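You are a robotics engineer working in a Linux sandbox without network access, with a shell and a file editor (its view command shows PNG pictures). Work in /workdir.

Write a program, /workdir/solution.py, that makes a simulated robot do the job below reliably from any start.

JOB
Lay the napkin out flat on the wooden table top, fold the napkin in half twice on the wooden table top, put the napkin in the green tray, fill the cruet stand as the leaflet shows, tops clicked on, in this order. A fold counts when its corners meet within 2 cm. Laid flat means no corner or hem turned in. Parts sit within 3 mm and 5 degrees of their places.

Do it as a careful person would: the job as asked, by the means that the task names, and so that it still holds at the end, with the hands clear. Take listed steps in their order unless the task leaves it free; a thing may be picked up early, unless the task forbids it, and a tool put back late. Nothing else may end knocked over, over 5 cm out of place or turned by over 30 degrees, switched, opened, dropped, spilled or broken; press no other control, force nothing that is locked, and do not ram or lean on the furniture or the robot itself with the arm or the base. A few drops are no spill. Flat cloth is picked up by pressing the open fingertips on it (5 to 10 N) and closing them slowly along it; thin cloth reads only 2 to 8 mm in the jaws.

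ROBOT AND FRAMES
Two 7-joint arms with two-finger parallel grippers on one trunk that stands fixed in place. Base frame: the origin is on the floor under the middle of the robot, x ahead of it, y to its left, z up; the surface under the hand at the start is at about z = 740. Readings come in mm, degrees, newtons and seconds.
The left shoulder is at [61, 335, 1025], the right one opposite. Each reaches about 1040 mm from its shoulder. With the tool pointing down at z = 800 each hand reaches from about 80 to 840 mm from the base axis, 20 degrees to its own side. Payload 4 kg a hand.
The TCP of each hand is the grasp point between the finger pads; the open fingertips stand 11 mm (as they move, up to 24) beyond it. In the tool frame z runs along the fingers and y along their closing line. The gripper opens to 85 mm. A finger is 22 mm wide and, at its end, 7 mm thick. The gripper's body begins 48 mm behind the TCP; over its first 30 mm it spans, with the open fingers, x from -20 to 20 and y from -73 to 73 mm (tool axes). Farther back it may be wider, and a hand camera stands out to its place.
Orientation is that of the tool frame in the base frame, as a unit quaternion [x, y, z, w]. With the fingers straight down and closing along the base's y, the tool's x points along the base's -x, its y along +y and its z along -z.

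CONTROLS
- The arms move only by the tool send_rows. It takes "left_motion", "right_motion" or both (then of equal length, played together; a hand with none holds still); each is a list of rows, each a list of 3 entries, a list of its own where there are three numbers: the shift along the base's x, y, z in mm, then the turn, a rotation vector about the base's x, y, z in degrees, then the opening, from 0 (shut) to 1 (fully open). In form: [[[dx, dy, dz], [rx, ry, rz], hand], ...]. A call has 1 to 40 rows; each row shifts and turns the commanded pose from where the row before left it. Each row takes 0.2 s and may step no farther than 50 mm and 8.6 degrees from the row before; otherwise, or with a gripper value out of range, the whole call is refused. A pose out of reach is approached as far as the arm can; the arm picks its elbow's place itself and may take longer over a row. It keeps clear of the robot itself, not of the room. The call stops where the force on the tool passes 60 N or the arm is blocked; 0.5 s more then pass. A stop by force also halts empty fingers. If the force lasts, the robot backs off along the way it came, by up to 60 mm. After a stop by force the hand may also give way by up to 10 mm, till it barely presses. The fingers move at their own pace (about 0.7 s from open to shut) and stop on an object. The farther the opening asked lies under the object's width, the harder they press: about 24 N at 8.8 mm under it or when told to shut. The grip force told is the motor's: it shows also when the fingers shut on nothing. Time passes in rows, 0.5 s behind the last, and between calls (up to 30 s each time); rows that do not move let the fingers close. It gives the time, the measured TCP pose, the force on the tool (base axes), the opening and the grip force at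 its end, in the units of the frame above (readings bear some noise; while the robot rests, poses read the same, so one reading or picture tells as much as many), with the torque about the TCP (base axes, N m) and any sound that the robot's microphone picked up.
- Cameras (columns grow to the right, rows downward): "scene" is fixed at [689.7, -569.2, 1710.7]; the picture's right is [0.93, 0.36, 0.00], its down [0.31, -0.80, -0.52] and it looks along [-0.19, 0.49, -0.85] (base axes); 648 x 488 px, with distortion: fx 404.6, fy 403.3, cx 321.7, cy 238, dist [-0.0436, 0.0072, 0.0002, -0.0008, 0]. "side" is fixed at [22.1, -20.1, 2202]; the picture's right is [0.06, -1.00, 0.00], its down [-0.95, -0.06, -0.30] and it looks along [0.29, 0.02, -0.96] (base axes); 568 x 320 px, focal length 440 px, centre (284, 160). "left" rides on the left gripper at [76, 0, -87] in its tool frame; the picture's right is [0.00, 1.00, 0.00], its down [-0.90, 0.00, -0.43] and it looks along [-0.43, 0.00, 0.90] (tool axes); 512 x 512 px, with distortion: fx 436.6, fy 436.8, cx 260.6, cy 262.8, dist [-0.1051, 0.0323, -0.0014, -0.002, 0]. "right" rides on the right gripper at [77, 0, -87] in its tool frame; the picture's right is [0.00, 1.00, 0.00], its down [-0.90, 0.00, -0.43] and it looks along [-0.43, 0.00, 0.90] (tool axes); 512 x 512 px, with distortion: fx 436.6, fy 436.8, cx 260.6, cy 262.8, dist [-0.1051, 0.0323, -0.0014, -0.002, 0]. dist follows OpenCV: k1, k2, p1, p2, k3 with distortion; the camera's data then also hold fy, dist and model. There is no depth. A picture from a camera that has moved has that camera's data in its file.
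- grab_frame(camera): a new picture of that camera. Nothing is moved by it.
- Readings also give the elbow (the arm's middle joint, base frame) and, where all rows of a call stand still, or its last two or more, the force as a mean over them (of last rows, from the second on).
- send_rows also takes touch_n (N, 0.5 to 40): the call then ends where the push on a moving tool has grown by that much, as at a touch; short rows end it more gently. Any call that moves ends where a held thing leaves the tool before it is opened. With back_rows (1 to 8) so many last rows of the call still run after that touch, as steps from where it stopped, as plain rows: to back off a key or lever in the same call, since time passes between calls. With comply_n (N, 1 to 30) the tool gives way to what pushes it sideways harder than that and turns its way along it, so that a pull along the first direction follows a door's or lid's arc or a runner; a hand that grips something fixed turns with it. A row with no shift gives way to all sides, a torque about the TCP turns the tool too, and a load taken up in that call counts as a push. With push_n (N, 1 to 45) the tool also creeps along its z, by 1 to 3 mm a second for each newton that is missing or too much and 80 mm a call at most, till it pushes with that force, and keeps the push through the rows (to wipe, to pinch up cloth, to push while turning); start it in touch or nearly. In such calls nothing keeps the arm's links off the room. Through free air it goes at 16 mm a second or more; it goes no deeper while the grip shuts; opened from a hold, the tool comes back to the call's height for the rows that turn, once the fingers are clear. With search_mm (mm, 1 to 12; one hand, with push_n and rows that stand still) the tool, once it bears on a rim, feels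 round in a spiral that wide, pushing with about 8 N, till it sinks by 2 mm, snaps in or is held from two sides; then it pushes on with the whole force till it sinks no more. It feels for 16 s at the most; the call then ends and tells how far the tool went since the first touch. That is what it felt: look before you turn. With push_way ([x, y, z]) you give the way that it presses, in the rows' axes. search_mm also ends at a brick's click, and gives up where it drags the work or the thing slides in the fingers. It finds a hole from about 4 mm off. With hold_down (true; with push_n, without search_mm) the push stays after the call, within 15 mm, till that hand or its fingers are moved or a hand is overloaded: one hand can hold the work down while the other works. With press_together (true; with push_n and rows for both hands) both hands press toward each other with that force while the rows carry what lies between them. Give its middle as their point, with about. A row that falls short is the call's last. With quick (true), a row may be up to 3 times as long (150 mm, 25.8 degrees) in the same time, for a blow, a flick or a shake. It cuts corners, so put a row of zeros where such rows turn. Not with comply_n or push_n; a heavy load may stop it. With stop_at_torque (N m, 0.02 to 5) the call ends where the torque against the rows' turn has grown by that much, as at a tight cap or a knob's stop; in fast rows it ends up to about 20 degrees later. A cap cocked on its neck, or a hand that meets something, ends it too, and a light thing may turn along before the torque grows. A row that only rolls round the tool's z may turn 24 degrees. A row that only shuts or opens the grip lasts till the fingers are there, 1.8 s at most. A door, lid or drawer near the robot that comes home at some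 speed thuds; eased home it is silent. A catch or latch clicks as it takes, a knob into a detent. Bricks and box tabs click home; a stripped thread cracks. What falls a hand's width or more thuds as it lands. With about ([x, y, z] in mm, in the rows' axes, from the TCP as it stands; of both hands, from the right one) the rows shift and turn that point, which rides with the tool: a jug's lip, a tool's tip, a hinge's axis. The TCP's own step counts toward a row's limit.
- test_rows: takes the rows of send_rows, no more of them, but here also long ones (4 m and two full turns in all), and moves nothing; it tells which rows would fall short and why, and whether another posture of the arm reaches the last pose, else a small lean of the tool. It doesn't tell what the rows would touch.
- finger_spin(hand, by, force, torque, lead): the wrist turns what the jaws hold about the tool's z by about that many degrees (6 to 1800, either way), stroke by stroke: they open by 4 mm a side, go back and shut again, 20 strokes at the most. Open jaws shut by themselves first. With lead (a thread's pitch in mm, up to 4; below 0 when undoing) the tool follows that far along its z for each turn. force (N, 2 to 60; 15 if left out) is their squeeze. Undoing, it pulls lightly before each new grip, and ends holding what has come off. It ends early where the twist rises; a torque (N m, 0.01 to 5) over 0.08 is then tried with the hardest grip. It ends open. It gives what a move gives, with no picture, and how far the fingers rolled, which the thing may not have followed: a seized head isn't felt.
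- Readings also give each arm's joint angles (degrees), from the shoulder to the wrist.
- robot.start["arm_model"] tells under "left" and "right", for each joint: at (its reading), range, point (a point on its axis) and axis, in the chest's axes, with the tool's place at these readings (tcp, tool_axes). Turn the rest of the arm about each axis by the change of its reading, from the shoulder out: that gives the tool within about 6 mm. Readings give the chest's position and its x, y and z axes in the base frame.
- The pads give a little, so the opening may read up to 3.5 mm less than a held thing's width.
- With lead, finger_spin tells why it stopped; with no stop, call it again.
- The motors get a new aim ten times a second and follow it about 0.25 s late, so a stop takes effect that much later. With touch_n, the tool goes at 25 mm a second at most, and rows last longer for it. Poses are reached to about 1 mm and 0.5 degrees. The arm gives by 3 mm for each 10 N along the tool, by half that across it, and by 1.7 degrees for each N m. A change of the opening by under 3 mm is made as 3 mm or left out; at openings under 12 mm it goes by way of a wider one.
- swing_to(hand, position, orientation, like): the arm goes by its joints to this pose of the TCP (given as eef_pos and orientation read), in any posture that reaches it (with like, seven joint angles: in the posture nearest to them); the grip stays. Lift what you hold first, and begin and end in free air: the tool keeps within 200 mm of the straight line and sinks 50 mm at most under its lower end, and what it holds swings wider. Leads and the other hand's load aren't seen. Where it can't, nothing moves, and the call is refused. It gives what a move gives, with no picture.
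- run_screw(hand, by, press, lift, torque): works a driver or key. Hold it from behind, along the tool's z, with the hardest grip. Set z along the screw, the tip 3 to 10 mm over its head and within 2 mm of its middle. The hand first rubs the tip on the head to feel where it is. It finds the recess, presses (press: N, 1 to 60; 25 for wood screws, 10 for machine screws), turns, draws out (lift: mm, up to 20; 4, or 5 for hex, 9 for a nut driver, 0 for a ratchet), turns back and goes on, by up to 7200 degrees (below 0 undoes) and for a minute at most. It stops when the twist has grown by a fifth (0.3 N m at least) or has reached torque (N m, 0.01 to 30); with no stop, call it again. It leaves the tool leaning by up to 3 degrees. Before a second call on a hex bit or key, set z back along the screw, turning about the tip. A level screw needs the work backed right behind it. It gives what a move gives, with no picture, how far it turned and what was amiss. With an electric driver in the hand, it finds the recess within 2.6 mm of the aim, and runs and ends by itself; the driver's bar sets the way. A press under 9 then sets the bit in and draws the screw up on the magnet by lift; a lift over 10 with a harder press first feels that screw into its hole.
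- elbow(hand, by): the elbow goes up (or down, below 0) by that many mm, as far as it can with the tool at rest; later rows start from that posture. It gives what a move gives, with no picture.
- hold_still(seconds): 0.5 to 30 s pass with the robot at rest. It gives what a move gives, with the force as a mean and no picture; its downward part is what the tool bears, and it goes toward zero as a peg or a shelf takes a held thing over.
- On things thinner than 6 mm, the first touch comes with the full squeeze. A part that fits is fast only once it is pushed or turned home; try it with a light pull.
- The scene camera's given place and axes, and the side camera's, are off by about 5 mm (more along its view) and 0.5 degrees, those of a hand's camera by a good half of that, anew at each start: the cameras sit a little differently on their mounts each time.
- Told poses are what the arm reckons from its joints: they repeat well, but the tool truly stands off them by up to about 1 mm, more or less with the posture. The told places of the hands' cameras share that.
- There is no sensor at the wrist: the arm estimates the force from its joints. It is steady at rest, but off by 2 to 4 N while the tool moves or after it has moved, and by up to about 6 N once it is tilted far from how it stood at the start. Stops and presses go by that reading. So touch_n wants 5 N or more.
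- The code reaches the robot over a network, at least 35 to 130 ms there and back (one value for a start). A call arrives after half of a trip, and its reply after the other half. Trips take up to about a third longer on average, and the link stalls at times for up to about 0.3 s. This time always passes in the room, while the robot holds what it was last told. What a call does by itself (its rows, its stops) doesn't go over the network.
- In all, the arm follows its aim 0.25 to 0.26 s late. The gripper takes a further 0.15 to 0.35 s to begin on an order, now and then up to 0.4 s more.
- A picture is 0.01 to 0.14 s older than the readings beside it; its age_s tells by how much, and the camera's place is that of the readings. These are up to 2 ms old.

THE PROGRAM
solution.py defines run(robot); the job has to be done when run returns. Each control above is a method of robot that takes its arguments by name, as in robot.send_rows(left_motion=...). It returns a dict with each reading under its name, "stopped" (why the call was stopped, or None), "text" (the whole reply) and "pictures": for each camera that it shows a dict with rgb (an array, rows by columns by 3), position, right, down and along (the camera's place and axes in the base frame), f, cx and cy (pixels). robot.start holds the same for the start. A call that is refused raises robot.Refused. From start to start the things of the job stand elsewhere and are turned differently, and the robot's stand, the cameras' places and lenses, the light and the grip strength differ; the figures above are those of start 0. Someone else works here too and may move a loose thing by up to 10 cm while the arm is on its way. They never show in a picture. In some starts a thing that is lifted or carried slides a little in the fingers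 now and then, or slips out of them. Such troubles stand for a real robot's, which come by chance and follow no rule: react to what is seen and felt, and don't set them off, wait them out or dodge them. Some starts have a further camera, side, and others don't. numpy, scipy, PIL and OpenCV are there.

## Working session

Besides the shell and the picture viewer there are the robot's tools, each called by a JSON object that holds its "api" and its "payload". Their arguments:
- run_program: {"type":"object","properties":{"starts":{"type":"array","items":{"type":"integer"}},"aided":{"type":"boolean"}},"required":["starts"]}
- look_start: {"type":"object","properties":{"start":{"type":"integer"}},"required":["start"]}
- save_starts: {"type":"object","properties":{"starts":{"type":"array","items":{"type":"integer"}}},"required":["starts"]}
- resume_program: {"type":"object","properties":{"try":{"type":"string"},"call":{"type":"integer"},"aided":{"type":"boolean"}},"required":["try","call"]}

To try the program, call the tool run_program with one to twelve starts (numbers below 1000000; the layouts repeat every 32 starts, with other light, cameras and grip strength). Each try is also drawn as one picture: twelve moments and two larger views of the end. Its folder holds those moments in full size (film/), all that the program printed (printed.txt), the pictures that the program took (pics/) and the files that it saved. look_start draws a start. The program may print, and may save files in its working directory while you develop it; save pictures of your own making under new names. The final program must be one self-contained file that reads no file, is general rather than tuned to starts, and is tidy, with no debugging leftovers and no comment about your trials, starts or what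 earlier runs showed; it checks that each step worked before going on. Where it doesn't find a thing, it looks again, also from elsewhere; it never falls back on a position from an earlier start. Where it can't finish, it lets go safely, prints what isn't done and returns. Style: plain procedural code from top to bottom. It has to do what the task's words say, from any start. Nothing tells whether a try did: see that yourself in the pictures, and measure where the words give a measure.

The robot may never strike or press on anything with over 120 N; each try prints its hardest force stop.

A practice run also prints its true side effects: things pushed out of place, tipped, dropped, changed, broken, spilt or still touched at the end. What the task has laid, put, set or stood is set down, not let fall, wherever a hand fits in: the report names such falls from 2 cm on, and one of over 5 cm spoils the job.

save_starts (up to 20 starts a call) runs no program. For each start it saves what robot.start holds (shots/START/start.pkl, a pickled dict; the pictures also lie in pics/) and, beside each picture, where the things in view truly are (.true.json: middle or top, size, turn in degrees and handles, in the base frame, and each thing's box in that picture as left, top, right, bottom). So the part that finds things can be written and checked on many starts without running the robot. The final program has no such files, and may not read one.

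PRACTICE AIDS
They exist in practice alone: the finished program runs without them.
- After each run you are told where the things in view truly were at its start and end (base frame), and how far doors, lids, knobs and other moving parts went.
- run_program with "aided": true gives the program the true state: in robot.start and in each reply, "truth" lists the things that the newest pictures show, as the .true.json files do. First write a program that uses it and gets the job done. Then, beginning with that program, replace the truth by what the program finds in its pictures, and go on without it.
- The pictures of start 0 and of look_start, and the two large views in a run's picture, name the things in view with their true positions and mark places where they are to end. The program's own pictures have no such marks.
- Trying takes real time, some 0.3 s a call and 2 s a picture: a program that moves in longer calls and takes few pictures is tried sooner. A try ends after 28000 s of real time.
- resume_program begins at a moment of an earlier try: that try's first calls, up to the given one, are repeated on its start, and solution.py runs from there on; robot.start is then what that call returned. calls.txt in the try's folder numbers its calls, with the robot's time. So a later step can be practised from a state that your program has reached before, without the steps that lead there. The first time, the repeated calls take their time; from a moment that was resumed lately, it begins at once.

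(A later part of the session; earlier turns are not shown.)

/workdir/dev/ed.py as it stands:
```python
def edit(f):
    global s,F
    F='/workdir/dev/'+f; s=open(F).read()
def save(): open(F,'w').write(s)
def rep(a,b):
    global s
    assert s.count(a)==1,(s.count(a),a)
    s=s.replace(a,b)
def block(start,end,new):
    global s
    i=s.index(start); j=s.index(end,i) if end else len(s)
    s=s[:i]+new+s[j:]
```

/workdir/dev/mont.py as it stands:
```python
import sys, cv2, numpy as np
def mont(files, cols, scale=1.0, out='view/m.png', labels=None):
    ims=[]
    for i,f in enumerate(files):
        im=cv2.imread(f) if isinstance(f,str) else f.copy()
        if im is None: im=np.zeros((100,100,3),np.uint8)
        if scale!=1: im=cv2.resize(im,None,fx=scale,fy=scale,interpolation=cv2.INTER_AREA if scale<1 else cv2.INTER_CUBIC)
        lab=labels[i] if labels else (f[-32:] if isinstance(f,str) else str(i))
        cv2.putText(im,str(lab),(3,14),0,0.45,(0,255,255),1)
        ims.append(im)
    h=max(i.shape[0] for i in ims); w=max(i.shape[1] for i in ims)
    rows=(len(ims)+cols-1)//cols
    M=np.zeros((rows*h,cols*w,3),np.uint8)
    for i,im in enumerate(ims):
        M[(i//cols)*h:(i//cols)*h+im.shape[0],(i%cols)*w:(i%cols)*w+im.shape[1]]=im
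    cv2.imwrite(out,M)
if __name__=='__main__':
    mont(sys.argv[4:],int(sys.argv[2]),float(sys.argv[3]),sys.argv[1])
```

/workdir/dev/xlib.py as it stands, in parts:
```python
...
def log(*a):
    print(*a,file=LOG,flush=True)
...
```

{"api": "run_program", "payload": {"starts": [96,100,103,105,107,109,112,113,116,119,122,126], "aided": true}}

```text
start 96: the program ran to its end; ended at 899 s after 574 calls; force stops 0; side effects: none; picture: runs/037_start96/film.png
truly, at the start (base frame, mm): napkin middle [419.0, 5.0, 757.0], its own corners [[390.0, 35.0, 741.0], [473.0, 78.0, 761.0], [559.0, 19.0, 741.0], [340.0, -84.0, 747.0]], 32% lying open; wooden table top top [635.0, -135.0, 740.0], turned -90.0 degrees; napkin tray top [421.0, 302.0, 745.0], turned -91.0 degrees; cruet stand middle [383.0, -164.0, 761.0], turned 135.0 degrees; oil cruet middle [570.0, -203.0, 802.0], turned -18.0 degrees; vinegar cruet middle [731.0, -324.0, 762.0], turned 91.0 degrees; cheese shaker middle [594.0, -105.0, 776.0], turned -71.0 degrees; chili shaker middle [527.0, -275.0, 784.0], turned -90.0 degrees; pourer middle [403.0, -418.0, 750.0], turned -135.0 degrees; pourer middle [420.0, -472.0, 753.0], turned -115.0 degrees; shaker top middle [510.0, -357.0, 756.0], turned -90.0 degrees; shaker top middle [528.0, -486.0, 748.0], turned 5.0 degrees; white serving board middle [475.0, -275.0, 744.0], turned -90.0 degrees; green tray middle [421.0, 302.0, 751.0], turned -91.0 degrees; cruet leaflet middle [796.0, -44.0, 873.0], turned -90.0 degrees
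truly, at the end (base frame, mm): napkin middle [464.0, 2.0, 743.0], its own corners [[579.0, 152.0, 741.0], [597.0, -128.0, 741.0], [312.0, -137.0, 741.0], [326.0, 103.0, 741.0]], 85% lying open; wooden table top top [635.0, -135.0, 740.0], turned -90.0 degrees; napkin tray top [421.0, 302.0, 745.0], turned -91.0 degrees; cruet stand middle [355.0, -591.0, 753.0], turned 136.0 degrees; oil cruet middle [355.0, -544.0, 799.0], turned -63.0 degrees; vinegar cruet middle [404.0, -590.0, 799.0], turned -86.0 degrees; cheese shaker middle [307.0, -591.0, 781.0], turned -161.0 degrees; chili shaker middle [355.0, -638.0, 781.0], turned -166.0 degrees; pourer middle [404.0, -590.0, 861.0], turned 97.0 degrees; pourer middle [355.0, -544.0, 861.0], turned 34.0 degrees; shaker top middle [307.0, -591.0, 815.0], turned -180.0 degrees; shaker top middle [355.0, -638.0, 814.0], turned -74.0 degrees; green tray middle [421.0, 302.0, 751.0], turned -91.0 degrees; white serving board middle [475.0, -275.0, 744.0], turned -90.0 degrees

start 100: the program ran to its end; ended at 817 s after 516 calls; force stops 0; side effects: none; picture: runs/037_start100/film.png
truly, at the start (base frame, mm): napkin middle [461.0, 6.0, 759.0], its own corners [[442.0, 42.0, 741.0], [492.0, 87.0, 749.0], [534.0, 57.0, 752.0], [380.0, -91.0, 741.0]], 28% lying open; wooden table top top [585.0, -135.0, 740.0], turned -90.0 degrees; napkin tray top [374.0, 308.0, 745.0], turned -91.0 degrees; cruet stand middle [350.0, -235.0, 761.0], turned -90.0 degrees; oil cruet middle [543.0, -231.0, 802.0], turned -113.0 degrees; vinegar cruet middle [464.0, -435.0, 794.0], turned -96.0 degrees; cheese shaker middle [564.0, -88.0, 763.0], turned -172.0 degrees; chili shaker middle [588.0, -306.0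, 784.0], turned -71.0 degrees; pourer middle [407.0, -402.0, 753.0], turned 77.0 degrees; pourer middle [324.0, -417.0, 753.0], turned 16.0 degrees; shaker top middle [460.0, -357.0, 756.0], turned -90.0 degrees; shaker top middle [534.0, -418.0, 748.0], turned -119.0 degrees; white serving board middle [425.0, -275.0, 744.0], turned -90.0 degrees; cruet leaflet middle [756.0, -91.0, 873.0], turned -89.0 degrees; green tray middle [374.0, 308.0, 751.0], turned -91.0 degrees
truly, at the end (base frame, mm): napkin middle [345.0, 1.0, 746.0], its own corners [[341.0, -95.0, 758.0], [365.0, -53.0, 741.0], [332.0, 182.0, 741.0], [510.0, 36.0, 748.0]], 50% lying open; wooden table top top [585.0, -135.0, 740.0], turned -90.0 degrees; napkin tray top [374.0, 308.0, 745.0], turned -91.0 degrees; cruet stand middle [377.0, -545.0, 753.0], turned -90.0 degrees; oil cruet middle [410.0, -510.0, 799.0], turned -158.0 degrees; vinegar cruet middle [410.0, -579.0, 799.0], turned -122.0 degrees; cheese shaker middle [344.0, -511.0, 781.0], turned -177.0 degrees; chili shaker middle [343.0, -580.0, 781.0], turned -116.0 degrees; pourer middle [410.0, -579.0, 862.0], turned -20.0 degrees; pourer middle [410.0, -510.0, 861.0], turned -154.0 degrees; shaker top middle [344.0, -511.0, 814.0], turned -131.0 degrees; shaker top middle [343.0, -580.0, 815.0], turned -89.0 degrees; green tray middle [374.0, 308.0, 751.0], turned -91.0 degrees; white serving board middle [425.0, -275.0, 744.0], turned -90.0 degrees

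start 103: the program ran to its end; ended at 879 s after 575 calls; force stops 0; side effects: none; picture: runs/037_start103/film.png
truly, at the start (base frame, mm): napkin middle [595.0, -165.0, 755.0], its own corners [[556.0, -138.0, 741.0], [596.0, -72.0, 744.0], [733.0, -154.0, 741.0], [512.0, -263.0, 741.0]], 36% lying open; wooden table top top [735.0, -335.0, 740.0], turned -90.0 degrees; napkin tray top [493.0, 130.0, 745.0], turned -94.0 degrees; cruet stand middle [444.0, -418.0, 761.0], turned 35.0 degrees; oil cruet middle [724.0, -279.0, 794.0], turned -40.0 degrees; vinegar cruet middle [682.0, -619.0, 794.0], turned 0.0 degrees; cheese shaker middle [652.0, -395.0, 784.0], turned 177.0 degrees; chili shaker middle [627.0, -475.0, 784.0], turned -90.0 degrees; pourer middle [568.0, -707.0, 753.0], turned -178.0 degrees; pourer middle [492.0, -634.0, 753.0], turned -155.0 degrees; shaker top middle [610.0, -557.0, 756.0], turned -90.0 degrees; shaker top middle [824.0, -559.0, 748.0], turned -23.0 degrees; green tray middle [493.0, 130.0, 751.0], turned -94.0 degrees; white serving board middle [575.0, -475.0, 744.0], turned -90.0 degrees
truly, at the end (base frame, mm): napkin middle [592.0, -174.0, 745.0], its own corners [[725.0, -26.0, 741.0], [696.0, -326.0, 741.0], [464.0, -334.0, 743.0], [475.0, -43.0, 741.0]], 78% lying open; wooden table top top [735.0, -335.0, 740.0], turned -90.0 degrees; napkin tray top [493.0, 130.0, 745.0], turned -94.0 degrees; cruet stand middle [461.0, -478.0, 761.0], turned 31.0 degrees; oil cruet middle [473.0, -432.0, 807.0], turned -44.0 degrees; vinegar cruet middle [509.0, -490.0, 807.0], turned 11.0 degrees; cheese shaker middle [414.0, -467.0, 789.0], turned -178.0 degrees; chili shaker middle [449.0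, -523.0, 789.0], turned -89.0 degrees; pourer middle [509.0, -490.0, 869.0], turned -25.0 degrees; pourer middle [473.0, -432.0, 869.0], turned -26.0 degrees; shaker top middle [414.0, -467.0, 823.0], turned -94.0 degrees; shaker top middle [449.0, -523.0, 822.0], turned -54.0 degrees; white serving board middle [575.0, -475.0, 744.0], turned -90.0 degrees; green tray middle [493.0, 130.0, 751.0], turned -94.0 degrees; yellow t-shirt middle [705.0, 579.0, 742.0], its own corners (two of the hem, then the upper outer ends) [[871.0, 811.0, 742.0], [538.0, 811.0, 742.0], [452.0, 464.0, 743.0], [957.0, 464.0, 743.0]], the middle of its top edge [705.0, 376.0, 742.0], 100% lying open

start 105: the program ran to its end; ended at 856 s after 531 calls; force stops 0; side effects: none; picture: runs/037_start105/film.png
truly, at the start (base frame, mm): napkin middle [421.0, -14.0, 755.0], its own corners [[384.0, 25.0, 741.0], [436.0, 79.0, 745.0], [581.0, -14.0, 741.0], [332.0, -116.0, 741.0]], 38% lying open; wooden table top top [585.0, -185.0, 740.0], turned -90.0 degrees; napkin tray top [334.0, 277.0, 745.0], turned -86.0 degrees; cruet stand middle [316.0, -224.0, 761.0], turned 123.0 degrees; oil cruet middle [470.0, -253.0, 802.0], turned 178.0 degrees; vinegar cruet middle [676.0, -335.0, 762.0], turned -85.0 degrees; cheese shaker middle [497.0, -164.0, 776.0], turned 12.0 degrees; chili shaker middle [535.0, -362.0, 784.0], turned 172.0 degrees; pourer middle [429.0, -542.0, 753.0], turned 128.0 degrees; pourer middle [303.0, -400.0, 761.0], turned 20.0 degrees; shaker top middle [460.0, -407.0, 756.0], turned -90.0 degrees; shaker top middle [600.0, -511.0, 748.0], turned 31.0 degrees; white serving board middle [425.0, -325.0, 744.0], turned -90.0 degrees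; green tray middle [334.0, 277.0, 751.0], turned -86.0 degrees; cruet leaflet middle [740.0, -81.0, 873.0], turned -84.0 degrees
truly, at the end (base frame, mm): napkin middle [277.0, -2.0, 754.0], its own corners [[183.0, -140.0, 741.0], [216.0, 65.0, 742.0], [319.0, 152.0, 741.0], [347.0, 16.0, 741.0]], 30% lying open; wooden table top top [585.0, -185.0, 740.0], turned -90.0 degrees; napkin tray top [334.0, 277.0, 745.0], turned -86.0 degrees; cruet stand middle [324.0, -611.0, 753.0], turned 123.0 degrees; oil cruet middle [334.0, -564.0, 799.0], turned 137.0 degrees; vinegar cruet middle [372.0, -622.0, 799.0], turned 124.0 degrees; cheese shaker middle [277.0, -601.0, 781.0], turned -4.0 degrees; chili shaker middle [315.0, -659.0, 781.0], turned 157.0 degrees; pourer middle [334.0, -564.0, 861.0], turned 29.0 degrees; pourer middle [372.0, -622.0, 861.0], turned -178.0 degrees; shaker top middle [315.0, -659.0, 814.0], turned -96.0 degrees; shaker top middle [277.0, -601.0, 815.0], turned 31.0 degrees; white serving board middle [425.0, -325.0, 744.0], turned -90.0 degrees; green tray middle [334.0, 277.0, 751.0], turned -86.0 degrees

start 107: the program ran to its end; ended at 1141 s after 742 calls; force stops 1, the hardest at 62 N; side effects: none; picture: runs/037_start107/film.png
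truly, at the start (base frame, mm): napkin middle [485.0, 33.0, 755.0], its own corners [[453.0, 78.0, 740.0], [510.0, 122.0, 743.0], [641.0, 6.0, 741.0], [380.0, -35.0, 741.0]], 37% lying open; wooden table top top [635.0, -135.0, 740.0], turned -90.0 degrees; napkin tray top [394.0, 336.0, 745.0], turned -85.0 degrees; cruet stand middle [382.0, -205.0, 761.0], turned -158.0 degrees; oil cruet middle [597.0, -180.0, 802.0], turned -97.0 degrees; vinegar cruet middle [556.0, -484.0, 794.0], turned -48.0 degrees; cheese shaker middle [572.0, -105.0, 776.0], turned -112.0 degrees; chili shaker middle [686.0, -359.0, 776.0], turned -151.0 degrees; pourer middle [393.0, -444.0, 753.0], turned 23.0 degrees; pourer middle [429.0, -362.0, 761.0], turned 51.0 degrees; shaker top middle [508.0, -355.0, 756.0], turned -92.0 degrees; shaker top middle [511.0, -288.0, 756.0], turned 104.0 degrees; white serving board middle [476.0, -272.0, 744.0], turned -92.0 degrees; green tray middle [394.0, 336.0, 751.0], turned -85.0 degrees; cruet leaflet middle [813.0, -25.0, 873.0], turned -83.0 degrees
truly, at the end (base frame, mm): napkin middle [437.0, 24.0, 742.0], its own corners [[298.0, -117.0, 741.0], [327.0, 164.0, 740.0], [582.0, 168.0, 741.0], [581.0, -142.0, 742.0]], 87% lying open; wooden table top top [635.0, -135.0, 740.0], turned -90.0 degrees; napkin tray top [394.0, 336.0, 745.0], turned -85.0 degrees; cruet stand middle [555.0, -517.0, 753.0], turned -150.0 degrees; oil cruet middle [567.0, -471.0, 799.0], turned -161.0 degrees; vinegar cruet middle [601.0, -530.0, 799.0], turned 109.0 degrees; cheese shaker middle [510.0, -504.0, 781.0], turned -126.0 degrees; chili shaker middle [544.0, -564.0, 781.0], turned -165.0 degrees; pourer middle [567.0, -471.0, 861.0],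 turned 177.0 degrees; pourer middle [601.0, -530.0, 861.0], turned -179.0 degrees; shaker top middle [510.0, -504.0, 814.0], turned -61.0 degrees; shaker top middle [544.0, -564.0, 815.0], turned 79.0 degrees; green tray middle [394.0, 336.0, 751.0], turned -85.0 degrees; white serving board middle [476.0, -277.0, 744.0], turned -91.0 degrees

start 109: the program ran to its end; ended at 981 s after 649 calls; force stops 0; side effects: none; picture: runs/037_start109/film.png
truly, at the start (base frame, mm): napkin middle [419.0, -21.0, 755.0], its own corners [[403.0, 23.0, 741.0], [462.0, 61.0, 741.0], [514.0, -36.0, 741.0], [321.0, -90.0, 741.0]], 34% lying open; wooden table top top [585.0, -185.0, 740.0], turned -90.0 degrees; napkin tray top [312.0, 302.0, 745.0], turned -90.0 degrees; cruet stand middle [304.0, -203.0, 760.0], turned -154.0 degrees; oil cruet middle [564.0, -126.0, 794.0], turned 116.0 degrees; vinegar cruet middle [527.0, -484.0, 794.0], turned 85.0 degrees; cheese shaker middle [479.0, -154.0, 776.0], turned 123.0 degrees; chili shaker middle [691.0, -442.0, 776.0], turned -131.0 degrees; pourer middle [286.0, -336.0, 761.0], turned -58.0 degrees; pourer middle [269.0, -458.0, 753.0], turned -135.0 degrees; shaker top middle [449.0, -503.0, 748.0], turned 22.0 degrees; shaker top middle [658.0, -345.0, 748.0], turned -154.0 degrees; white serving board middle [425.0, -325.0, 744.0], turned -90.0 degrees; cruet leaflet middle [736.0, -88.0, 873.0], turned -89.0 degrees; green tray middle [312.0, 302.0, 751.0], turned -90.0 degrees
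truly, at the end (base frame, mm): napkin middle [255.0, -6.0, 749.0], its own corners [[357.0, 134.0, 741.0], [215.0, 120.0, 748.0], [177.0, -131.0, 749.0], [296.0, -129.0, 741.0]], 37% lying open; wooden table top top [585.0, -185.0, 740.0], turned -90.0 degrees; napkin tray top [312.0, 302.0, 745.0], turned -90.0 degrees; cruet stand middle [341.0, -590.0, 753.0], turned -154.0 degrees; oil cruet middle [357.0, -545.0, 799.0], turned 86.0 degrees; vinegar cruet middle [386.0, -606.0, 799.0], turned 55.0 degrees; cheese shaker middle [297.0, -575.0, 781.0], turned 108.0 degrees; chili shaker middle [326.0, -637.0, 781.0], turned -162.0 degrees; pourer middle [386.0, -606.0, 861.0], turned -174.0 degrees; pourer middle [357.0, -545.0, 861.0], turned -173.0 degrees; shaker top middle [297.0, -575.0, 814.0], turned 38.0 degrees; shaker top middle [326.0, -637.0, 815.0], turned -93.0 degrees; white serving board middle [425.0, -325.0, 744.0], turned -90.0 degrees; green tray middle [312.0, 302.0, 751.0], turned -90.0 degrees

start 112: the program ran to its end; ended at 849 s after 586 calls; force stops 0; side effects: none; picture: runs/037_start112/film.png
truly, at the start (base frame, mm): napkin middle [522.0, -86.0, 760.0], its own corners [[479.0, -62.0, 740.0], [530.0, -3.0, 747.0], [674.0, -57.0, 741.0], [446.0, -188.0, 772.0]], 37% lying open; wooden table top top [685.0, -185.0, 740.0], turned -90.0 degrees; napkin tray top [420.0, 278.0, 745.0], turned -91.0 degrees; cruet stand middle [500.0, -180.0, 759.0], turned 71.0 degrees; oil cruet middle [672.0, -271.0, 802.0], turned 152.0 degrees; vinegar cruet middle [811.0, -365.0, 794.0], turned 76.0 degrees; cheese shaker middle [667.0, -162.0, 776.0], turned 168.0 degrees; chili shaker middle [767.0, -442.0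, 776.0], turned -91.0 degrees; pourer middle [452.0, -500.0, 753.0], turned -141.0 degrees; pourer middle [505.0, -428.0, 761.0], turned 109.0 degrees; shaker top middle [560.0, -407.0, 756.0], turned -90.0 degrees; shaker top middle [634.0, -509.0, 748.0], turned 158.0 degrees; white serving board middle [525.0, -325.0, 744.0], turned -90.0 degrees; green tray middle [420.0, 278.0, 751.0], turned -91.0 degrees; cruet leaflet middle [815.0, -85.0, 873.0], turned -90.0 degrees
truly, at the end (base frame, mm): napkin middle [420.0, 274.0, 749.0], its own corners [[353.0, 199.0, 756.0], [361.0, 196.0, 746.0], [348.0, 195.0, 746.0], [348.0, 195.0, 747.0]], 26% lying open; napkin tray top [420.0, 278.0, 745.0], turned -91.0 degrees; cruet stand middle [436.0, -314.0, 761.0], turned 71.0 degrees; oil cruet middle [416.0, -270.0, 807.0], turned 167.0 degrees; vinegar cruet middle [811.0, -365.0, 794.0], turned 76.0 degrees; cheese shaker middle [393.0, -334.0, 789.0], turned -160.0 degrees; chili shaker middle [459.0, -356.0, 789.0], turned -67.0 degrees; pourer middle [452.0, -500.0, 753.0], turned -141.0 degrees; pourer middle [416.0, -270.0, 869.0], turned 72.0 degrees; shaker top middle [459.0, -356.0, 823.0], turned -80.0 degrees; shaker top middle [392.0, -334.0, 823.0], turned -159.0 degrees; white serving board middle [525.0, -325.0, 744.0], turned -90.0 degrees; green tray middle [420.0, 278.0, 751.0], turned -91.0 degrees

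start 113: the program ran to its end; ended at 1215 s after 749 calls; force stops 0; side effects: none; picture: runs/037_start113/film.png
truly, at the start (base frame, mm): napkin middle [438.0, -137.0, 754.0], its own corners [[405.0, -104.0, 741.0], [432.0, -39.0, 750.0], [559.0, -101.0, 741.0], [364.0, -230.0, 741.0]], 34% lying open; wooden table top top [585.0, -285.0, 740.0], turned -90.0 degrees; napkin tray top [348.0, 164.0, 745.0], turned -93.0 degrees; cruet stand middle [347.0, -292.0, 760.0], turned 63.0 degrees; oil cruet middle [549.0, -237.0, 762.0], turned -2.0 degrees; vinegar cruet middle [673.0, -580.0, 794.0], turned -160.0 degrees; cheese shaker middle [477.0, -345.0, 784.0], turned -90.0 degrees; chili shaker middle [525.0, -594.0, 762.0], turned 1.0 degrees; pourer middle [287.0, -427.0, 761.0], turned 86.0 degrees; pourer middle [395.0, -447.0, 761.0], turned 38.0 degrees; shaker top middle [447.0, -461.0, 756.0], turned 10.0 degrees; shaker top middle [652.0, -462.0, 748.0], turned 172.0 degrees; white serving board middle [425.0, -425.0, 744.0], turned -90.0 degrees; green tray middle [348.0, 164.0, 751.0], turned -93.0 degrees; cruet leaflet middle [754.0, -182.0, 873.0], turned -84.0 degrees
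truly, at the end (base frame, mm): napkin middle [410.0, -91.0, 742.0], its own corners [[545.0, 79.0, 741.0], [561.0, -235.0, 742.0], [268.0, -250.0, 744.0], [250.0, 55.0, 741.0]], 93% lying open; wooden table top top [585.0, -285.0, 740.0], turned -90.0 degrees; napkin tray top [346.0, 175.0, 745.0], turned -91.0 degrees; cruet stand middle [343.0, -655.0, 753.0], turned 66.0 degrees; oil cruet middle [325.0, -611.0, 799.0], turned -142.0 degrees; vinegar cruet middle [388.0, -638.0, 799.0], turned 172.0 degrees; cheese shaker middle [298.0, -673.0, 781.0], turned -162.0 degrees; chili shaker middle [361.0, -701.0, 781.0], turned -101.0 degrees; pourer middle [422.0, -201.0, 753.0], turned 42.0 degrees; pourer middle [325.0, -611.0, 861.0], turned 173.0 degrees; shaker top middle [298.0, -673.0, 814.0], turned -31.0 degrees; shaker top middle [361.0, -701.0, 814.0], turned 130.0 degrees; white serving board middle [425.0, -425.0, 744.0], turned -90.0 degrees; yellow t-shirt middle [555.0, 629.0, 742.0], its own corners (two of the hem, then the upper outer ends) [[721.0, 861.0, 742.0], [388.0, 861.0, 742.0], [302.0, 514.0, 743.0], [807.0, 514.0, 743.0]], the middle of its top edge [555.0, 426.0, 742.0], 100% lying open; green tray middle [346.0, 175.0, 751.0], turned -91.0 degrees; cruet leaflet middle [754.0, -182.0, 873.0], turned -84.0 degrees

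start 116: the program ran to its end; ended at 797 s after 514 calls; force stops 0; side effects: none; picture: runs/037_start116/film.png
truly, at the start (base frame, mm): napkin middle [489.0, -153.0, 755.0], its own corners [[446.0, -117.0, 741.0], [505.0, -62.0, 746.0], [645.0, -133.0, 741.0], [428.0, -256.0, 741.0]], 35% lying open; wooden table top top [585.0, -285.0, 740.0], turned -90.0 degrees; napkin tray top [319.0, 153.0, 745.0], turned -97.0 degrees; cruet stand middle [350.0, -385.0, 761.0], turned -90.0 degrees; oil cruet middle [577.0, -255.0, 794.0], turned -76.0 degrees; vinegar cruet middle [506.0, -443.0, 802.0], turned 1.0 degrees; cheese shaker middle [468.0, -313.0, 784.0], turned 17.0 degrees; chili shaker middle [677.0, -584.0, 776.0], turned 144.0 degrees; pourer middle [418.0, -600.0, 753.0], turned -32.0 degrees; pourer middle [427.0, -660.0, 753.0], turned 43.0 degrees; shaker top middle [460.0, -507.0, 756.0], turned -90.0 degrees; shaker top middle [676.0, -488.0, 748.0], turned -134.0 degrees; cruet leaflet middle [751.0, -187.0, 873.0], turned -96.0 degrees; white serving board middle [425.0, -425.0, 744.0], turned -90.0 degrees; green tray middle [319.0, 153.0, 751.0], turned -97.0 degrees
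truly, at the end (base frame, mm): napkin middle [571.0, -96.0, 749.0], its own corners [[613.0, -293.0, 741.0], [500.0, -49.0, 752.0], [540.0, 15.0, 741.0], [548.0, -35.0, 740.0]], 30% lying open; wooden table top top [585.0, -285.0, 740.0], turned -90.0 degrees; napkin tray top [319.0, 153.0, 745.0], turned -97.0 degrees; cruet stand middle [309.0, -723.0, 753.0], turned -90.0 degrees; oil cruet middle [344.0, -689.0, 799.0], turned -121.0 degrees; vinegar cruet middle [344.0, -757.0, 799.0], turned -44.0 degrees; cheese shaker middle [276.0, -690.0, 781.0], turned -3.0 degrees; chili shaker middle [276.0, -757.0, 781.0], turned 114.0 degrees; pourer middle [344.0, -757.0, 861.0], turned 177.0 degrees; pourer middle [344.0, -690.0, 862.0], turned -23.0 degrees; shaker top middle [276.0, -757.0, 814.0], turned -103.0 degrees; shaker top middle [276.0, -690.0, 814.0], turned -165.0 degrees; white serving board middle [425.0, -425.0, 744.0], turned -90.0 degrees; yellow t-shirt middle [555.0, 629.0, 742.0], its own corners (two of the hem, then the upper outer ends) [[721.0, 861.0, 742.0], [388.0, 861.0, 742.0], [302.0, 514.0, 743.0], [807.0, 514.0, 743.0]], the middle of its top edge [555.0, 426.0, 742.0], 100% lying open; green tray middle [319.0, 153.0, 751.0], turned -97.0 degrees; cruet leaflet middle [754.0, -187.0, 873.0], turned -96.0 degrees

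start 119: the program ran to its end; ended at 772 s after 514 calls; force stops 0; side effects: none; picture: runs/037_start119/film.png
truly, at the start (base frame, mm): napkin middle [595.0, -207.0, 760.0], its own corners [[559.0, -180.0, 741.0], [609.0, -121.0, 744.0], [732.0, -206.0, 741.0], [509.0, -313.0, 776.0]], 35% lying open; wooden table top top [735.0, -285.0, 740.0], turned -90.0 degrees; napkin tray top [470.0, 215.0, 745.0], turned -84.0 degrees; cruet stand middle [512.0, -316.0, 761.0], turned -91.0 degrees; oil cruet middle [728.0, -238.0, 794.0], turned 130.0 degrees; vinegar cruet middle [847.0, -483.0, 794.0], turned -118.0 degrees; cheese shaker middle [694.0, -348.0, 784.0], turned -133.0 degrees; chili shaker middle [692.0, -611.0, 776.0], turned 51.0 degrees; pourer middle [552.0, -528.0, 761.0], turned 94.0 degrees; pourer middle [573.0, -433.0, 761.0], turned 142.0 degrees; shaker top middle [610.0, -507.0, 756.0], turned -90.0 degrees; shaker top middle [714.0, -455.0, 756.0], turned 143.0 degrees; white serving board middle [575.0, -425.0, 744.0], turned -90.0 degrees; green tray middle [470.0, 215.0, 751.0], turned -84.0 degrees
truly, at the end (base frame, mm): napkin middle [497.0, -132.0, 746.0], its own corners [[377.0, -264.0, 763.0], [527.0, -218.0, 741.0], [668.0, -33.0, 754.0], [380.0, 7.0, 741.0]], 70% lying open; wooden table top top [735.0, -285.0, 740.0], turned -90.0 degrees; napkin tray top [470.0, 215.0, 745.0], turned -84.0 degrees; cruet stand middle [484.0, -643.0, 753.0], turned -91.0 degrees; oil cruet middle [520.0, -609.0, 799.0], turned 101.0 degrees; vinegar cruet middle [518.0, -678.0, 799.0], turned -177.0 degrees; cheese shaker middle [449.0, -608.0, 781.0], turned -144.0 degrees; chili shaker middle [451.0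, -677.0, 781.0], turned 36.0 degrees; pourer middle [518.0, -679.0, 862.0], turned -138.0 degrees; pourer middle [520.0, -609.0, 862.0], turned -78.0 degrees; shaker top middle [451.0, -677.0, 814.0], turned -121.0 degrees; shaker top middle [449.0, -608.0, 814.0], turned 113.0 degrees; white serving board middle [575.0, -425.0, 744.0], turned -90.0 degrees; green tray middle [470.0, 215.0, 751.0], turned -84.0 degrees; yellow t-shirt middle [705.0, 629.0, 742.0], its own corners (two of the hem, then the upper outer ends) [[871.0, 861.0, 742.0], [538.0, 861.0, 742.0], [452.0, 514.0, 743.0], [957.0, 514.0, 743.0]], the middle of its top edge [705.0, 426.0, 742.0], 100% lying open

start 122: the program ran to its end; ended at 799 s after 469 calls; force stops 0; side effects: none; picture: runs/037_start122/film.png
truly, at the start (base frame, mm): napkin middle [361.0, -59.0, 757.0], its own corners [[343.0, -26.0, 740.0], [390.0, 7.0, 753.0], [485.0, -87.0, 741.0], [289.0, -145.0, 741.0]], 28% lying open; wooden table top top [585.0, -235.0, 740.0], turned -90.0 degrees; napkin tray top [314.0, 250.0, 745.0], turned -84.0 degrees; cruet stand middle [306.0, -338.0, 761.0], turned 161.0 degrees; oil cruet middle [561.0, -181.0, 762.0], turned 4.0 degrees; vinegar cruet middle [555.0, -386.0, 802.0], turned -60.0 degrees; cheese shaker middle [489.0, -260.0, 784.0], turned 105.0 degrees; chili shaker middle [530.0, -557.0, 762.0], turned 2.0 degrees; pourer middle [340.0, -585.0, 753.0], turned -108.0 degrees; pourer middle [387.0, -483.0, 761.0], turned 26.0 degrees; shaker top middle [449.0, -502.0, 753.0], turned 65.0 degrees; shaker top middle [697.0, -467.0, 748.0], turned -160.0 degrees; white serving board middle [417.0, -375.0, 744.0], turned -88.0 degrees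; green tray middle [314.0, 250.0, 751.0], turned -84.0 degrees; cruet leaflet middle [748.0, -174.0, 873.0], turned -99.0 degrees
truly, at the end (base frame, mm): napkin middle [386.0, -51.0, 743.0], its own corners [[306.0, -201.0, 746.0], [315.0, 98.0, 742.0], [519.0, 107.0, 750.0], [536.0, -196.0, 741.0]], 77% lying open; wooden table top top [585.0, -235.0, 740.0], turned -90.0 degrees; napkin tray top [314.0, 250.0, 745.0], turned -84.0 degrees; cruet stand middle [429.0, -677.0, 753.0], turned 162.0 degrees; oil cruet middle [409.0, -634.0, 799.0], turned -114.0 degrees; vinegar cruet middle [473.0, -654.0, 799.0], turned -105.0 degrees; cheese shaker middle [388.0, -699.0, 781.0], turned 29.0 degrees; chili shaker middle [530.0, -553.0, 762.0], turned 3.0 degrees; pourer middle [473.0, -654.0, 861.0], turned 101.0 degrees; pourer middle [409.0, -634.0, 861.0], turned -151.0 degrees; shaker top middle [449.0, -502.0, 753.0], turned 65.0 degrees; shaker top middle [388.0, -699.0, 814.0], turned 153.0 degrees; white serving board middle [417.0, -375.0, 744.0], turned -88.0 degrees; green tray middle [314.0, 250.0, 751.0], turned -84.0 degrees; yellow t-shirt middle [555.0, 679.0, 742.0], its own corners (two of the hem, then the upper outer ends) [[721.0, 911.0, 742.0], [388.0, 911.0, 742.0], [302.0, 564.0, 743.0], [807.0, 564.0, 743.0]], the middle of its top edge [555.0, 476.0, 742.0], 100% lying open; cruet leaflet middle [748.0, -174.0, 873.0], turned -99.0 degrees

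start 126: the program ran to its end; ended at 719 s after 488 calls; force stops 0; side effects: none; picture: runs/037_start126/film.png
truly, at the start (base frame, mm): napkin middle [411.0, -4.0, 756.0], its own corners [[377.0, 29.0, 741.0], [419.0, 84.0, 752.0], [541.0, -10.0, 741.0], [366.0, -92.0, 741.0]], 33% lying open; wooden table top top [585.0, -185.0, 740.0], turned -90.0 degrees; napkin tray top [342.0, 260.0, 745.0], turned -98.0 degrees; cruet stand middle [308.0, -265.0, 761.0], turned 159.0 degrees; oil cruet middle [560.0, -245.0, 802.0], turned -90.0 degrees; vinegar cruet middle [477.0, -516.0, 794.0], turned 113.0 degrees; cheese shaker middle [479.0, -158.0, 776.0], turned -154.0 degrees; chili shaker middle [518.0, -321.0, 784.0], turned -22.0 degrees; pourer middle [350.0, -385.0, 761.0], turned -103.0 degrees; pourer middle [360.0, -489.0, 753.0], turned -148.0 degrees; shaker top middle [460.0, -407.0, 756.0], turned -90.0 degrees; shaker top middle [632.0, -483.0, 748.0], turned 54.0 degrees; white serving board middle [425.0, -325.0, 744.0], turned -90.0 degrees; green tray middle [342.0, 260.0, 751.0], turned -98.0 degrees; cruet leaflet middle [737.0, -75.0, 873.0], turned -85.0 degrees
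truly, at the end (base frame, mm): napkin middle [277.0, 33.0, 758.0], its own corners [[353.0, -87.0, 741.0], [302.0, 57.0, 742.0], [300.0, 65.0, 754.0], [260.0, -39.0, 742.0]], 29% lying open; wooden table top top [585.0, -185.0, 740.0], turned -90.0 degrees; napkin tray top [342.0, 260.0, 745.0], turned -98.0 degrees; cruet stand middle [307.0, -621.0, 753.0], turned 158.0 degrees; oil cruet middle [289.0, -579.0, 799.0], turned -134.0 degrees; vinegar cruet middle [352.0, -604.0, 799.0], turned 99.0 degrees; cheese shaker middle [264.0, -642.0, 781.0], turned 131.0 degrees; chili shaker middle [326.0, -665.0, 781.0], turned -66.0 degrees; pourer middle [352.0, -604.0, 861.0], turned 5.0 degrees; shaker top middle [326.0, -665.0, 815.0], turned -138.0 degrees; shaker top middle [264.0, -642.0, 815.0], turned 10.0 degrees; white serving board middle [426.0, -327.0, 744.0], turned -89.0 degrees; green tray middle [342.0, 260.0, 751.0], turned -98.0 degrees
```

```bash
cd /workdir && cat > dev/nl.py <<'E'
import sys,re,glob
for d in sorted(glob.glob(f'/workdir/runs/{sys.argv[1]}_*'),key=lambda d:int(d.split('start')[1])):
    if len(sys.argv)>2 and d.split('start')[1] not in sys.argv[2:]: continue
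    out=[]
    for l in open(d+'/log.txt'):
        l=l.strip()
        if l.startswith('SEE'): m=re.match(r'SEE n(\d+).png (.*?) +st',l); out.append(f'[{m[2]}]')
        elif l.startswith('holds'): w=l.split(); out.append(w[1]+(('+' if w[5]=='1' else '-') if len(w)>2 else ''))
        elif l.startswith(('smooth','fetch','fold_','put_in')): out.append(l.split()[0].replace('_napkin','').replace('fold_','F').upper()[:5])
        elif l.startswith('pinch') and ' o0.' in l: out.append('miss')
        elif l.startswith('MEET'): out.append('meet'+l.split()[1][0])
        elif l.startswith(('DONE','UNFIN','CRASH','Not done')): out.append('\n   <'+l[:110]+'>')
    print(d.split('/')[-1],' '.join(out))
E
python3 dev/nl.py 037
```

```text
037_start96 
   <DONE first_look t14 real 33> [0.32] 
   <DONE clear_work_area t82 real 145> [0.34] CC+ [0.92] SMOOT [0.97] SMOOT CC- [0.93] CC- [0.87] CC- miss [0.9] CC- [0.85] CC- [0.92] SMOOT [0.99] SMOOT CC+ [0.91] SMOOT [0.96] SMOOT [0.97] CC- [0.86] CC- miss 
   <UNFINISHED do_napkin the napkin could not be laid flat> 
   <DONE fill_stand t893 real 1939>
037_start100 
   <DONE first_look t14 real 31> [0.28] 
   <DONE clear_work_area t71 real 114> [0.28] CC- [0.71] CC+ [0.83] SMOOT [0.98] SMOOT CC+ [0.43] Ca- [0.62] CC+ [0.38] CC- [0.32] CC+ [0.41] aa- [0.37] aa- 
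   <UNFINISHED do_napkin the napkin could not be laid flat> 
   <DONE fill_stand t814 real 2024>
037_start103 
   <DONE first_look t15 real 29> [0.36] 
   <DONE clear_work_area t65 real 104> [0.36] CC+ [0.82] CC- [0.83] CC- [0.77] CC- [0.86] SMOOT [0.93] SMOOT [0.95] CC- [0.83] CC+ [0.89] SMOOT [0.95] SMOOT [0.96] CC- [0.44] CC- [0.53] CC+ 
   <UNFINISHED do_napkin the napkin could not be laid flat> 
   <DONE fill_stand t876 real 2115>
037_start105 
   <DONE first_look t16 real 35> [0.38] 
   <DONE clear_work_area t88 real 140> [0.38] CC+ [0.4] CC+ [0.42] aa- [0.44] CC- [0.48] CC+ [0.86] CC+ [0.32] CC+ [0.32] aa- [0.46] CC+ 
   <UNFINISHED do_napkin the napkin could not be laid flat> 
   <DONE fill_stand t849 real 2098>
037_start107 
   <DONE first_look t14 real 29> [0.37] 
   <DONE clear_work_area t86 real 134> [0.37] CC- [0.91] CC+ [0.88] SMOOT [0.99] FFIRS [0.52 gaps 7,9] FSECO [0.28 gap 53] meetF meetF meetF [0.28 gap 53] CC- [0.35] CC- [0.37] Ca- miss [0.36] aa- [0.66] CC+ [0.87] SMOOT [0.91] SMOOT [0.89] CC+ [0.89] SMOOT [0.87] SMOOT [0.87] 
   <UNFINISHED do_napkin time cap> 
   <DONE fill_stand t1138 real 2797>
037_start109 
   <DONE first_look t17 real 36> [0.35] 
   <DONE clear_work_area t86 real 141> [0.35] CC- [0.88] CC+ [0.85] CC+ miss [0.86] SMOOT [0.97] SMOOT [0.98] FFIRS [0.5 gaps 5,6] FSECO [0.25 gap 33] meetF meetF meetF [0.25 gap 33] Ca- [0.25 gaps 31,47] CC+ [0.34] Ca- [0.54] aa- [0.64] aa- [0.45] Ca+ [0.37] 
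   <UNFINISHED do_napkin time cap> 
   <DONE fill_stand t978 real 2666>
037_start112 
   <DONE first_look t15 real 30> [0.37] FETCH [0.31] 
   <DONE clear_work_area t119 real 263> [0.31] Ca- [0.51] CC+ [0.87] CC- [0.83] SMOOT [0.95] SMOOT [0.97] CC- [0.89] SMOOT [0.96] SMOOT [0.96] CC- miss [0.95] SMOOT [0.96] FFIRS [0.51 gaps 2,3] FSECO [0.26 gap 29] meetT [0.26 gap 29] PUT_I [0.26 gap 13] meetT 
   <DONE do_napkin t607 real 1638> 
   <Not done: mounting the vinegar cruet (the vinegar cruet was not found)> 
   <Not done: mounting the second pourer (its bottle is not in the stand)> 
   <DONE fill_stand t847 real 2069>
037_start113 
   <DONE first_look t16 real 34> [0.34] 
   <DONE clear_work_area t86 real 144> [0.34] CC+ [0.84] CC- [0.87] SMOOT [0.99] FFIRS [0.52 gaps 2,7] FSECO miss [0.28 gaps 7,9] meetF meetF meetF [0.28 gaps 7,9] CC+ miss [0.26 gaps 9,11] CC+ miss [0.26 gaps 8,9] FETCH [0.28] aa- [0.38] aC+ [0.77] CC- [0.84] SMOOT [0.95] SMOOT [0.94] 
   <UNFINISHED do_napkin time cap> 
   <Not done: mounting the second pourer (the second pourer was not found)> 
   <DONE fill_stand t1194 real 2896>
037_start116 
   <DONE first_look t15 real 32> [0.37] 
   <DONE clear_work_area t91 real 147> [0.37] CC+ [0.85] SMOOT [0.93] SMOOT [0.93] CC+ miss [0.85] CC- [0.93] CC- miss [0.92] aC- [0.87] CC- [0.84] CC- [0.75] CC- miss [0.28 gaps 20,55] aC+ 
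   <UNFINISHED do_napkin the napkin could not be laid flat> 
   <Not done: mounting the first pourer (the hand cannot get at the first pourer to press it on)> 
   <DONE fill_stand t794 real 1827>
037_start119 
   <DONE first_look t14 real 31> [0.37] FETCH [0.26 gaps 10,45] 
   <DONE clear_work_area t134 real 286> [0.26 gaps 10,45] aC- miss [0.28 gaps 19,39] aa- [0.26] aa- [0.32] aa- miss [0.32] Ca+ [0.38] aa- [0.37 gaps 50,50] aC+ [0.56] CC- [0.57] CC- 
   <UNFINISHED do_napkin the napkin could not be laid flat> 
   <DONE fill_stand t768 real 2180>
037_start122 
   <DONE first_look t15 real 32> [0.28] 
   <DONE clear_work_area t90 real 140> [0.28] CC+ [0.92] SMOOT [0.98] SMOOT CC- [0.8] CC- [0.77] CC- [0.81] CC- [0.75] CC- [0.47] CC+ [0.75] CC- [0.86] CC- 
   <UNFINISHED do_napkin the napkin could not be laid flat> 
   <Not done: mounting the chili shaker (there is no room to set the chili shaker upright)> 
   <Not done: mounting the second top (its bottle is not in the stand)> 
   <DONE fill_stand t794 real 1857>
037_start126 
   <DONE first_look t16 real 33> [0.33] 
   <DONE clear_work_area t88 real 136> [0.33] CC+ miss [0.33] Ca- [0.49] CC+ [0.45] Ca+ miss [0.45] Ca+ [0.49] Ca+ [0.53] Ca- [0.74] CC+ [0.45] CC+ 
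   <UNFINISHED do_napkin the napkin could not be laid flat> 
   <DONE fill_stand t715 real 1612>
```

```bash
cd /workdir; python3 dev/mont.py view/a.png 7 0.68 $(ls runs/037_start96/n*.png | tail -n +2 | head -14) $(ls runs/037_start103/n*.png | tail -n +2 | head -14); grep -v '^    c' runs/037_start96/log.txt | sed -n '/DONE clear/,/do_napkin/p' | cut -c1-150 | head -60
```

```text
DONE clear_work_area t82 real 145
68 send_rows 84.1 l [ 480.  399. 1051.] [-6. 16.  4. 86. -1. 77. 11.] r [ 480. -430. 1049.] [-40.  22. -39.  84.  14.  79.   0.]
70 send_rows 87.3 l [ 423.   18. 1118.] [ 39.  12. -18.  86.  26.  70. -62.] r [ 480. -430. 1048.] [-40.  22. -40.  84.  14.  79.   1.]
  SEE n010.png 0.34  st35 sides [143. 152. 247. 207.] z [ 1. 20.  1.  1.] top 794.0 mid [432. -17.]
  corners 0.74(10):3/1 0.63(01):1/1 0.51(11):2/4 0.36(00):1/63
  holds CC span 176 way 1 angle 25
spread {} c71 t87
73 send_rows 92.0 l [531.  -5. 815.] [ 24.  51. -22.  75.  20.  57. -27.] r [371. -78. 815.] [  48.   32.   14.  114.  -12.   36. -122.]
74 send_rows 95.1 l [531.  -6. 770.] [ 25.  55. -20.  76.  21.  53. -27.] r [370. -78. 770.] [  47.   38.   11.  116.  -15.   28. -120.]
75 send_rows 97.0 l [532.  -7. 764.] [ 25.  56. -20.  76.  21.  52. -27.] r [371. -78. 764.] [  46.   38.   11.  116.  -15.   27. -120.]
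76 send_rows 99.4 l [533.  -6. 765.] [ 25.  55. -20.  76.  21.  52. -27.] r [372. -78. 765.] [  46.   38.   11.  116.  -15.   27. -120.]
77 send_rows 100.4 l [530.  -6. 772.] [ 25.  55. -20.  76.  21.  53. -27.] r [371. -78. 776.] [  47.   37.   12.  116.  -15.   29. -120.]
  pinch 38 l yaw -23 lean 0 o1.9 r yaw -95 lean 0 o1.9
78 send_rows 104.8 l [ 470.   97. 1100.] [ 17.  24. -21.  68.   8.  90. -36.] r [ 470.  -67. 1097.] [ 32.  24.  -1.  66.   0.  90. -27.]
79 send_rows 108.0 l [ 470.  128. 1099.] [ 13.  21. -21.  72.   7.  88. -32.] r [ 469.  -98. 1098.] [ 29.  22.  -0.  70.  -0.  88. -23.]
80 send_rows 109.8 l [ 281.  123. 1090.] [ 25.  12. -24.  88.   4.  97. -50.] r [ 281.  -93. 1090.] [ 43.  11.  -6.  88.   1.  94. -43.]
81 send_rows 115.3 l [615. 126. 769.] [ 13.  56. -14.  72.  14.  54. -29.] r [614. -96. 769.] [ 23.  56.  -0.  70.   0.  54. -17.]
  laid [277.  15.] [612.  15.] span 222 l o1.9 err 3 r o1.9 err 2
82 send_rows 116.7 l [614. 126. 765.] [ 13.  56. -13.  73.  14.  53. -29.] r [613. -96. 766.] [ 23.  56.  -0.  70.   0.  54. -17.]
83 send_rows 118.3 l [614. 145. 764.] [ 12.  55. -13.  74.  14.  52. -28.] r [ 612. -115.  765.] [ 21.  55.  -0.  73.   0.  52. -15.]
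84 send_rows 120.6 l [614. 146. 765.] [ 12.  55. -13.  74.  14.  52. -28.] r [ 613. -115.  765.] [ 21.  55.  -0.  73.   0.  52. -15.]
85 send_rows 122.0 l [614. 145. 853.] [ 11.  48. -14.  71.  12.  63. -26.] r [ 613. -115.  856.] [ 21.  48.  -0.  69.   0.  64. -15.]
87 send_rows 125.2 l [614. 145. 852.] [ 11.  48. -14.  71.  12.  63. -26.] r [ 482. -430. 1050.] [-10.  17.   4.  85.  -1.  78.  14.]
89 send_rows 128.2 l [ 423.   16. 1118.] [ 41.  11. -15.  86.  25.  69. -62.] r [ 481. -429. 1049.] [-10.  17.   4.  85.  -1.  78.  14.]
  SEE n011.png 0.92  st21 sides [298. 303. 295. 316.] z [1. 1. 1. 1.] top 758.0 mid [486.   5.]
smooth {}  c90 t128
92 send_rows 132.7 l [585. 128. 796.] [  22.   49.    2.   80.   -2.   52. -106.] r [ 570. -106.  796.] [ 14.  50. -17.  81.  16.  52.  50.]
93 send_rows 134.6 l [586. 149. 755.] [  19.   52.    1.   82.   -1.   46. -105.] r [ 568. -126.  756.] [ 13.  52. -16.  84.  18.  46.  51.]
94 send_rows 135.9 l [586. 149. 752.] [  19.   52.    1.   82.   -1.   45. -105.] r [ 568. -126.  752.] [ 13.  53. -16.  84.  18.  46.  51.]
95 send_rows 137.5 l [586. 157. 752.] [  18.   52.    1.   83.   -1.   45. -104.] r [ 569. -134.  752.] [ 12.  53. -16.  85.  18.  45.  52.]
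96 send_rows 138.4 l [586. 158. 796.] [  19.   48.    1.   82.   -1.   50. -104.] r [ 568. -134.  796.] [ 11.  48. -17.  84.  17.  50.  53.]
98 send_rows 147.3 l [369. -62. 853.] [ 19.  53. -61.  91.  50.  66.  86.] r [ 598. -125.  852.] [ 21.  46.   1.  74.  -1.  60. -18.]
99 send_rows 148.4 l [368. -97. 796.] [ 25.  60. -57.  87.  54.  63.  84.] r [599. -90. 795.] [ 24.  52.   1.  73.  -1.  55. -21.]
100 send_rows 150.2 l [346. -99. 755.] [ 27.  62. -54.  90.  57.  58.  79.] r [619. -89. 756.] [ 24.  58.   1.  69.  -1.  54. -20.]
101 send_rows 151.6 l [348. -99. 752.] [ 27.  63. -54.  90.  57.  58.  79.] r [619. -89. 752.] [ 24.  58.   1.  69.  -1.  53. -20.]
102 send_rows 153.1 l [ 338. -100.  752.] [ 28.  62. -54.  91.  58.  58.  78.] r [629. -89. 752.] [ 23.  59.   1.  66.  -1.  55. -20.]
103 send_rows 154.1 l [ 338. -100.  796.] [ 27.  58. -56.  90.  54.  62.  80.] r [629. -89. 796.] [ 23.  55.   1.  65.  -1.  60. -20.]
104 elbow 156.5 l [ 337. -100.  795.] [ 48.  45. -15.  91.  14.  46. 109.] r [629. -89. 796.] [ 23.  55.   1.  65.  -1.  60. -20.]
    elbow [ 27.  58. -56.  90.  54.  62.  80.] -> [ 48.  45. -15.  91.  14.  46. 109.]
106 send_rows 162.1 l [379. 104. 795.] [ 58.  36.  32. 117. -34.  36.  -3.] r [606. 104. 795.] [ 39.  69.   3.  35.  -3.  77. -37.]
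107 send_rows 163.9 l [358. 102. 755.] [ 57.  40.  27. 121. -39.  27.  -1.] r [626. 105. 755.] [ 39.  73.   4.  32.  -2.  74. -37.]
108 send_rows 165.2 l [358. 102. 752.] [ 56.  40.  26. 121. -39.  27.  -0.] r [626. 105. 752.] [ 39.  73.   4.  32.  -2.  73. -37.]
109 send_rows 166.8 l [348. 102. 752.] [ 57.  40.  26. 123. -40.  26.  -1.] r [637. 106. 752.] [ 38.  76.   4.  26.  -2.  77. -36.]
110 send_rows 167.8 l [347. 102. 796.] [ 62.  34.  32. 122. -33.  33.  -6.] r [638. 105. 796.] [ 38.  73.   4.  24.  -2.  81. -36.]
112 send_rows 172.1 l [347. 102. 796.] [ 62.  34.  32. 122. -33.  33.  -6.] r [ 480. -429. 1049.] [-8. 17.  7. 85. -2. 78. 15.]
114 send_rows 174.3 l [ 423.   15. 1118.] [ 98.  15.  60.  88.   4.  65. -43.] r [ 480. -428. 1049.] [-8. 17.  7. 85. -2. 78. 15.]
  SEE n012.png 0.97  st10 sides [307. 304. 316. 311.] z [1. 1. 1. 1.] top 748.0 mid [488.   7.]
smooth {}  c115 t174
  corners 0.86(00):0/1 0.74(01):1/0 0.73(10):3/0 0.64(11):2/2
  holds CC span 246 way -1 angle 88
spread {} c115 t174
117 send_rows 179.3 l [350. 129. 814.] [ 60.  31.  34. 123. -30.  34.  -1.] r [ 343. -118.  816.] [ 35.  28.  -2. 122.   2.  30. -40.]
118 send_rows 181.6 l [351. 130. 769.] [ 55.  37.  28. 125. -38.  27.   6.] r [ 344. -115.  769.] [ 36.  35.  -2. 124.   3.  22. -41.]
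119 send_rows 183.6 l [351. 129. 764.] [ 54.  37.  27. 125. -39.  26.   6.] r [ 343. -115.  764.] [ 36.  36.  -1. 124.   3.  20. -41.]
120 send_rows 191.8 l [352. 124. 765.] [ 54.  37.  27. 125. -39.  26.   6.] r [ 346. -108.  765.] [ 35.  36.  -2. 123.   2.  20. -40.]
121 send_rows 192.7 l [351. 124. 774.] [ 55.  36.  28. 125. -38.  27.   5.] r [ 345. -109.  774.] [ 35.  34.  -2. 123.   2.  22. -40.]
  pinch 38 l yaw -2 lean 0 o3.5 r yaw -1 lean 0 o3.5
122 send_rows 195.7 l [ 468.  131. 1097.] [ 56.  23.  49.  75. -17.  90. -10.] r [ 467. -102. 1098.] [ 29.  21.  -1.  70.   0.  89. -29.]
123 send_rows 197.0 l [ 468.  129. 1097.] [ 56.  23.  48.  74. -18.  90. -10.] r [ 466.  -99. 1098.] [ 29.  22.  -1.  70.   0.  89. -29.]
124 send_rows 198.8 l [ 662.  128. 1090.] [ 30.  47.  43.  32. -32. 102.  -8.] r [ 661. -100. 1089.] [ 22.  45.   1.  32.  -0.  96. -21.]
```

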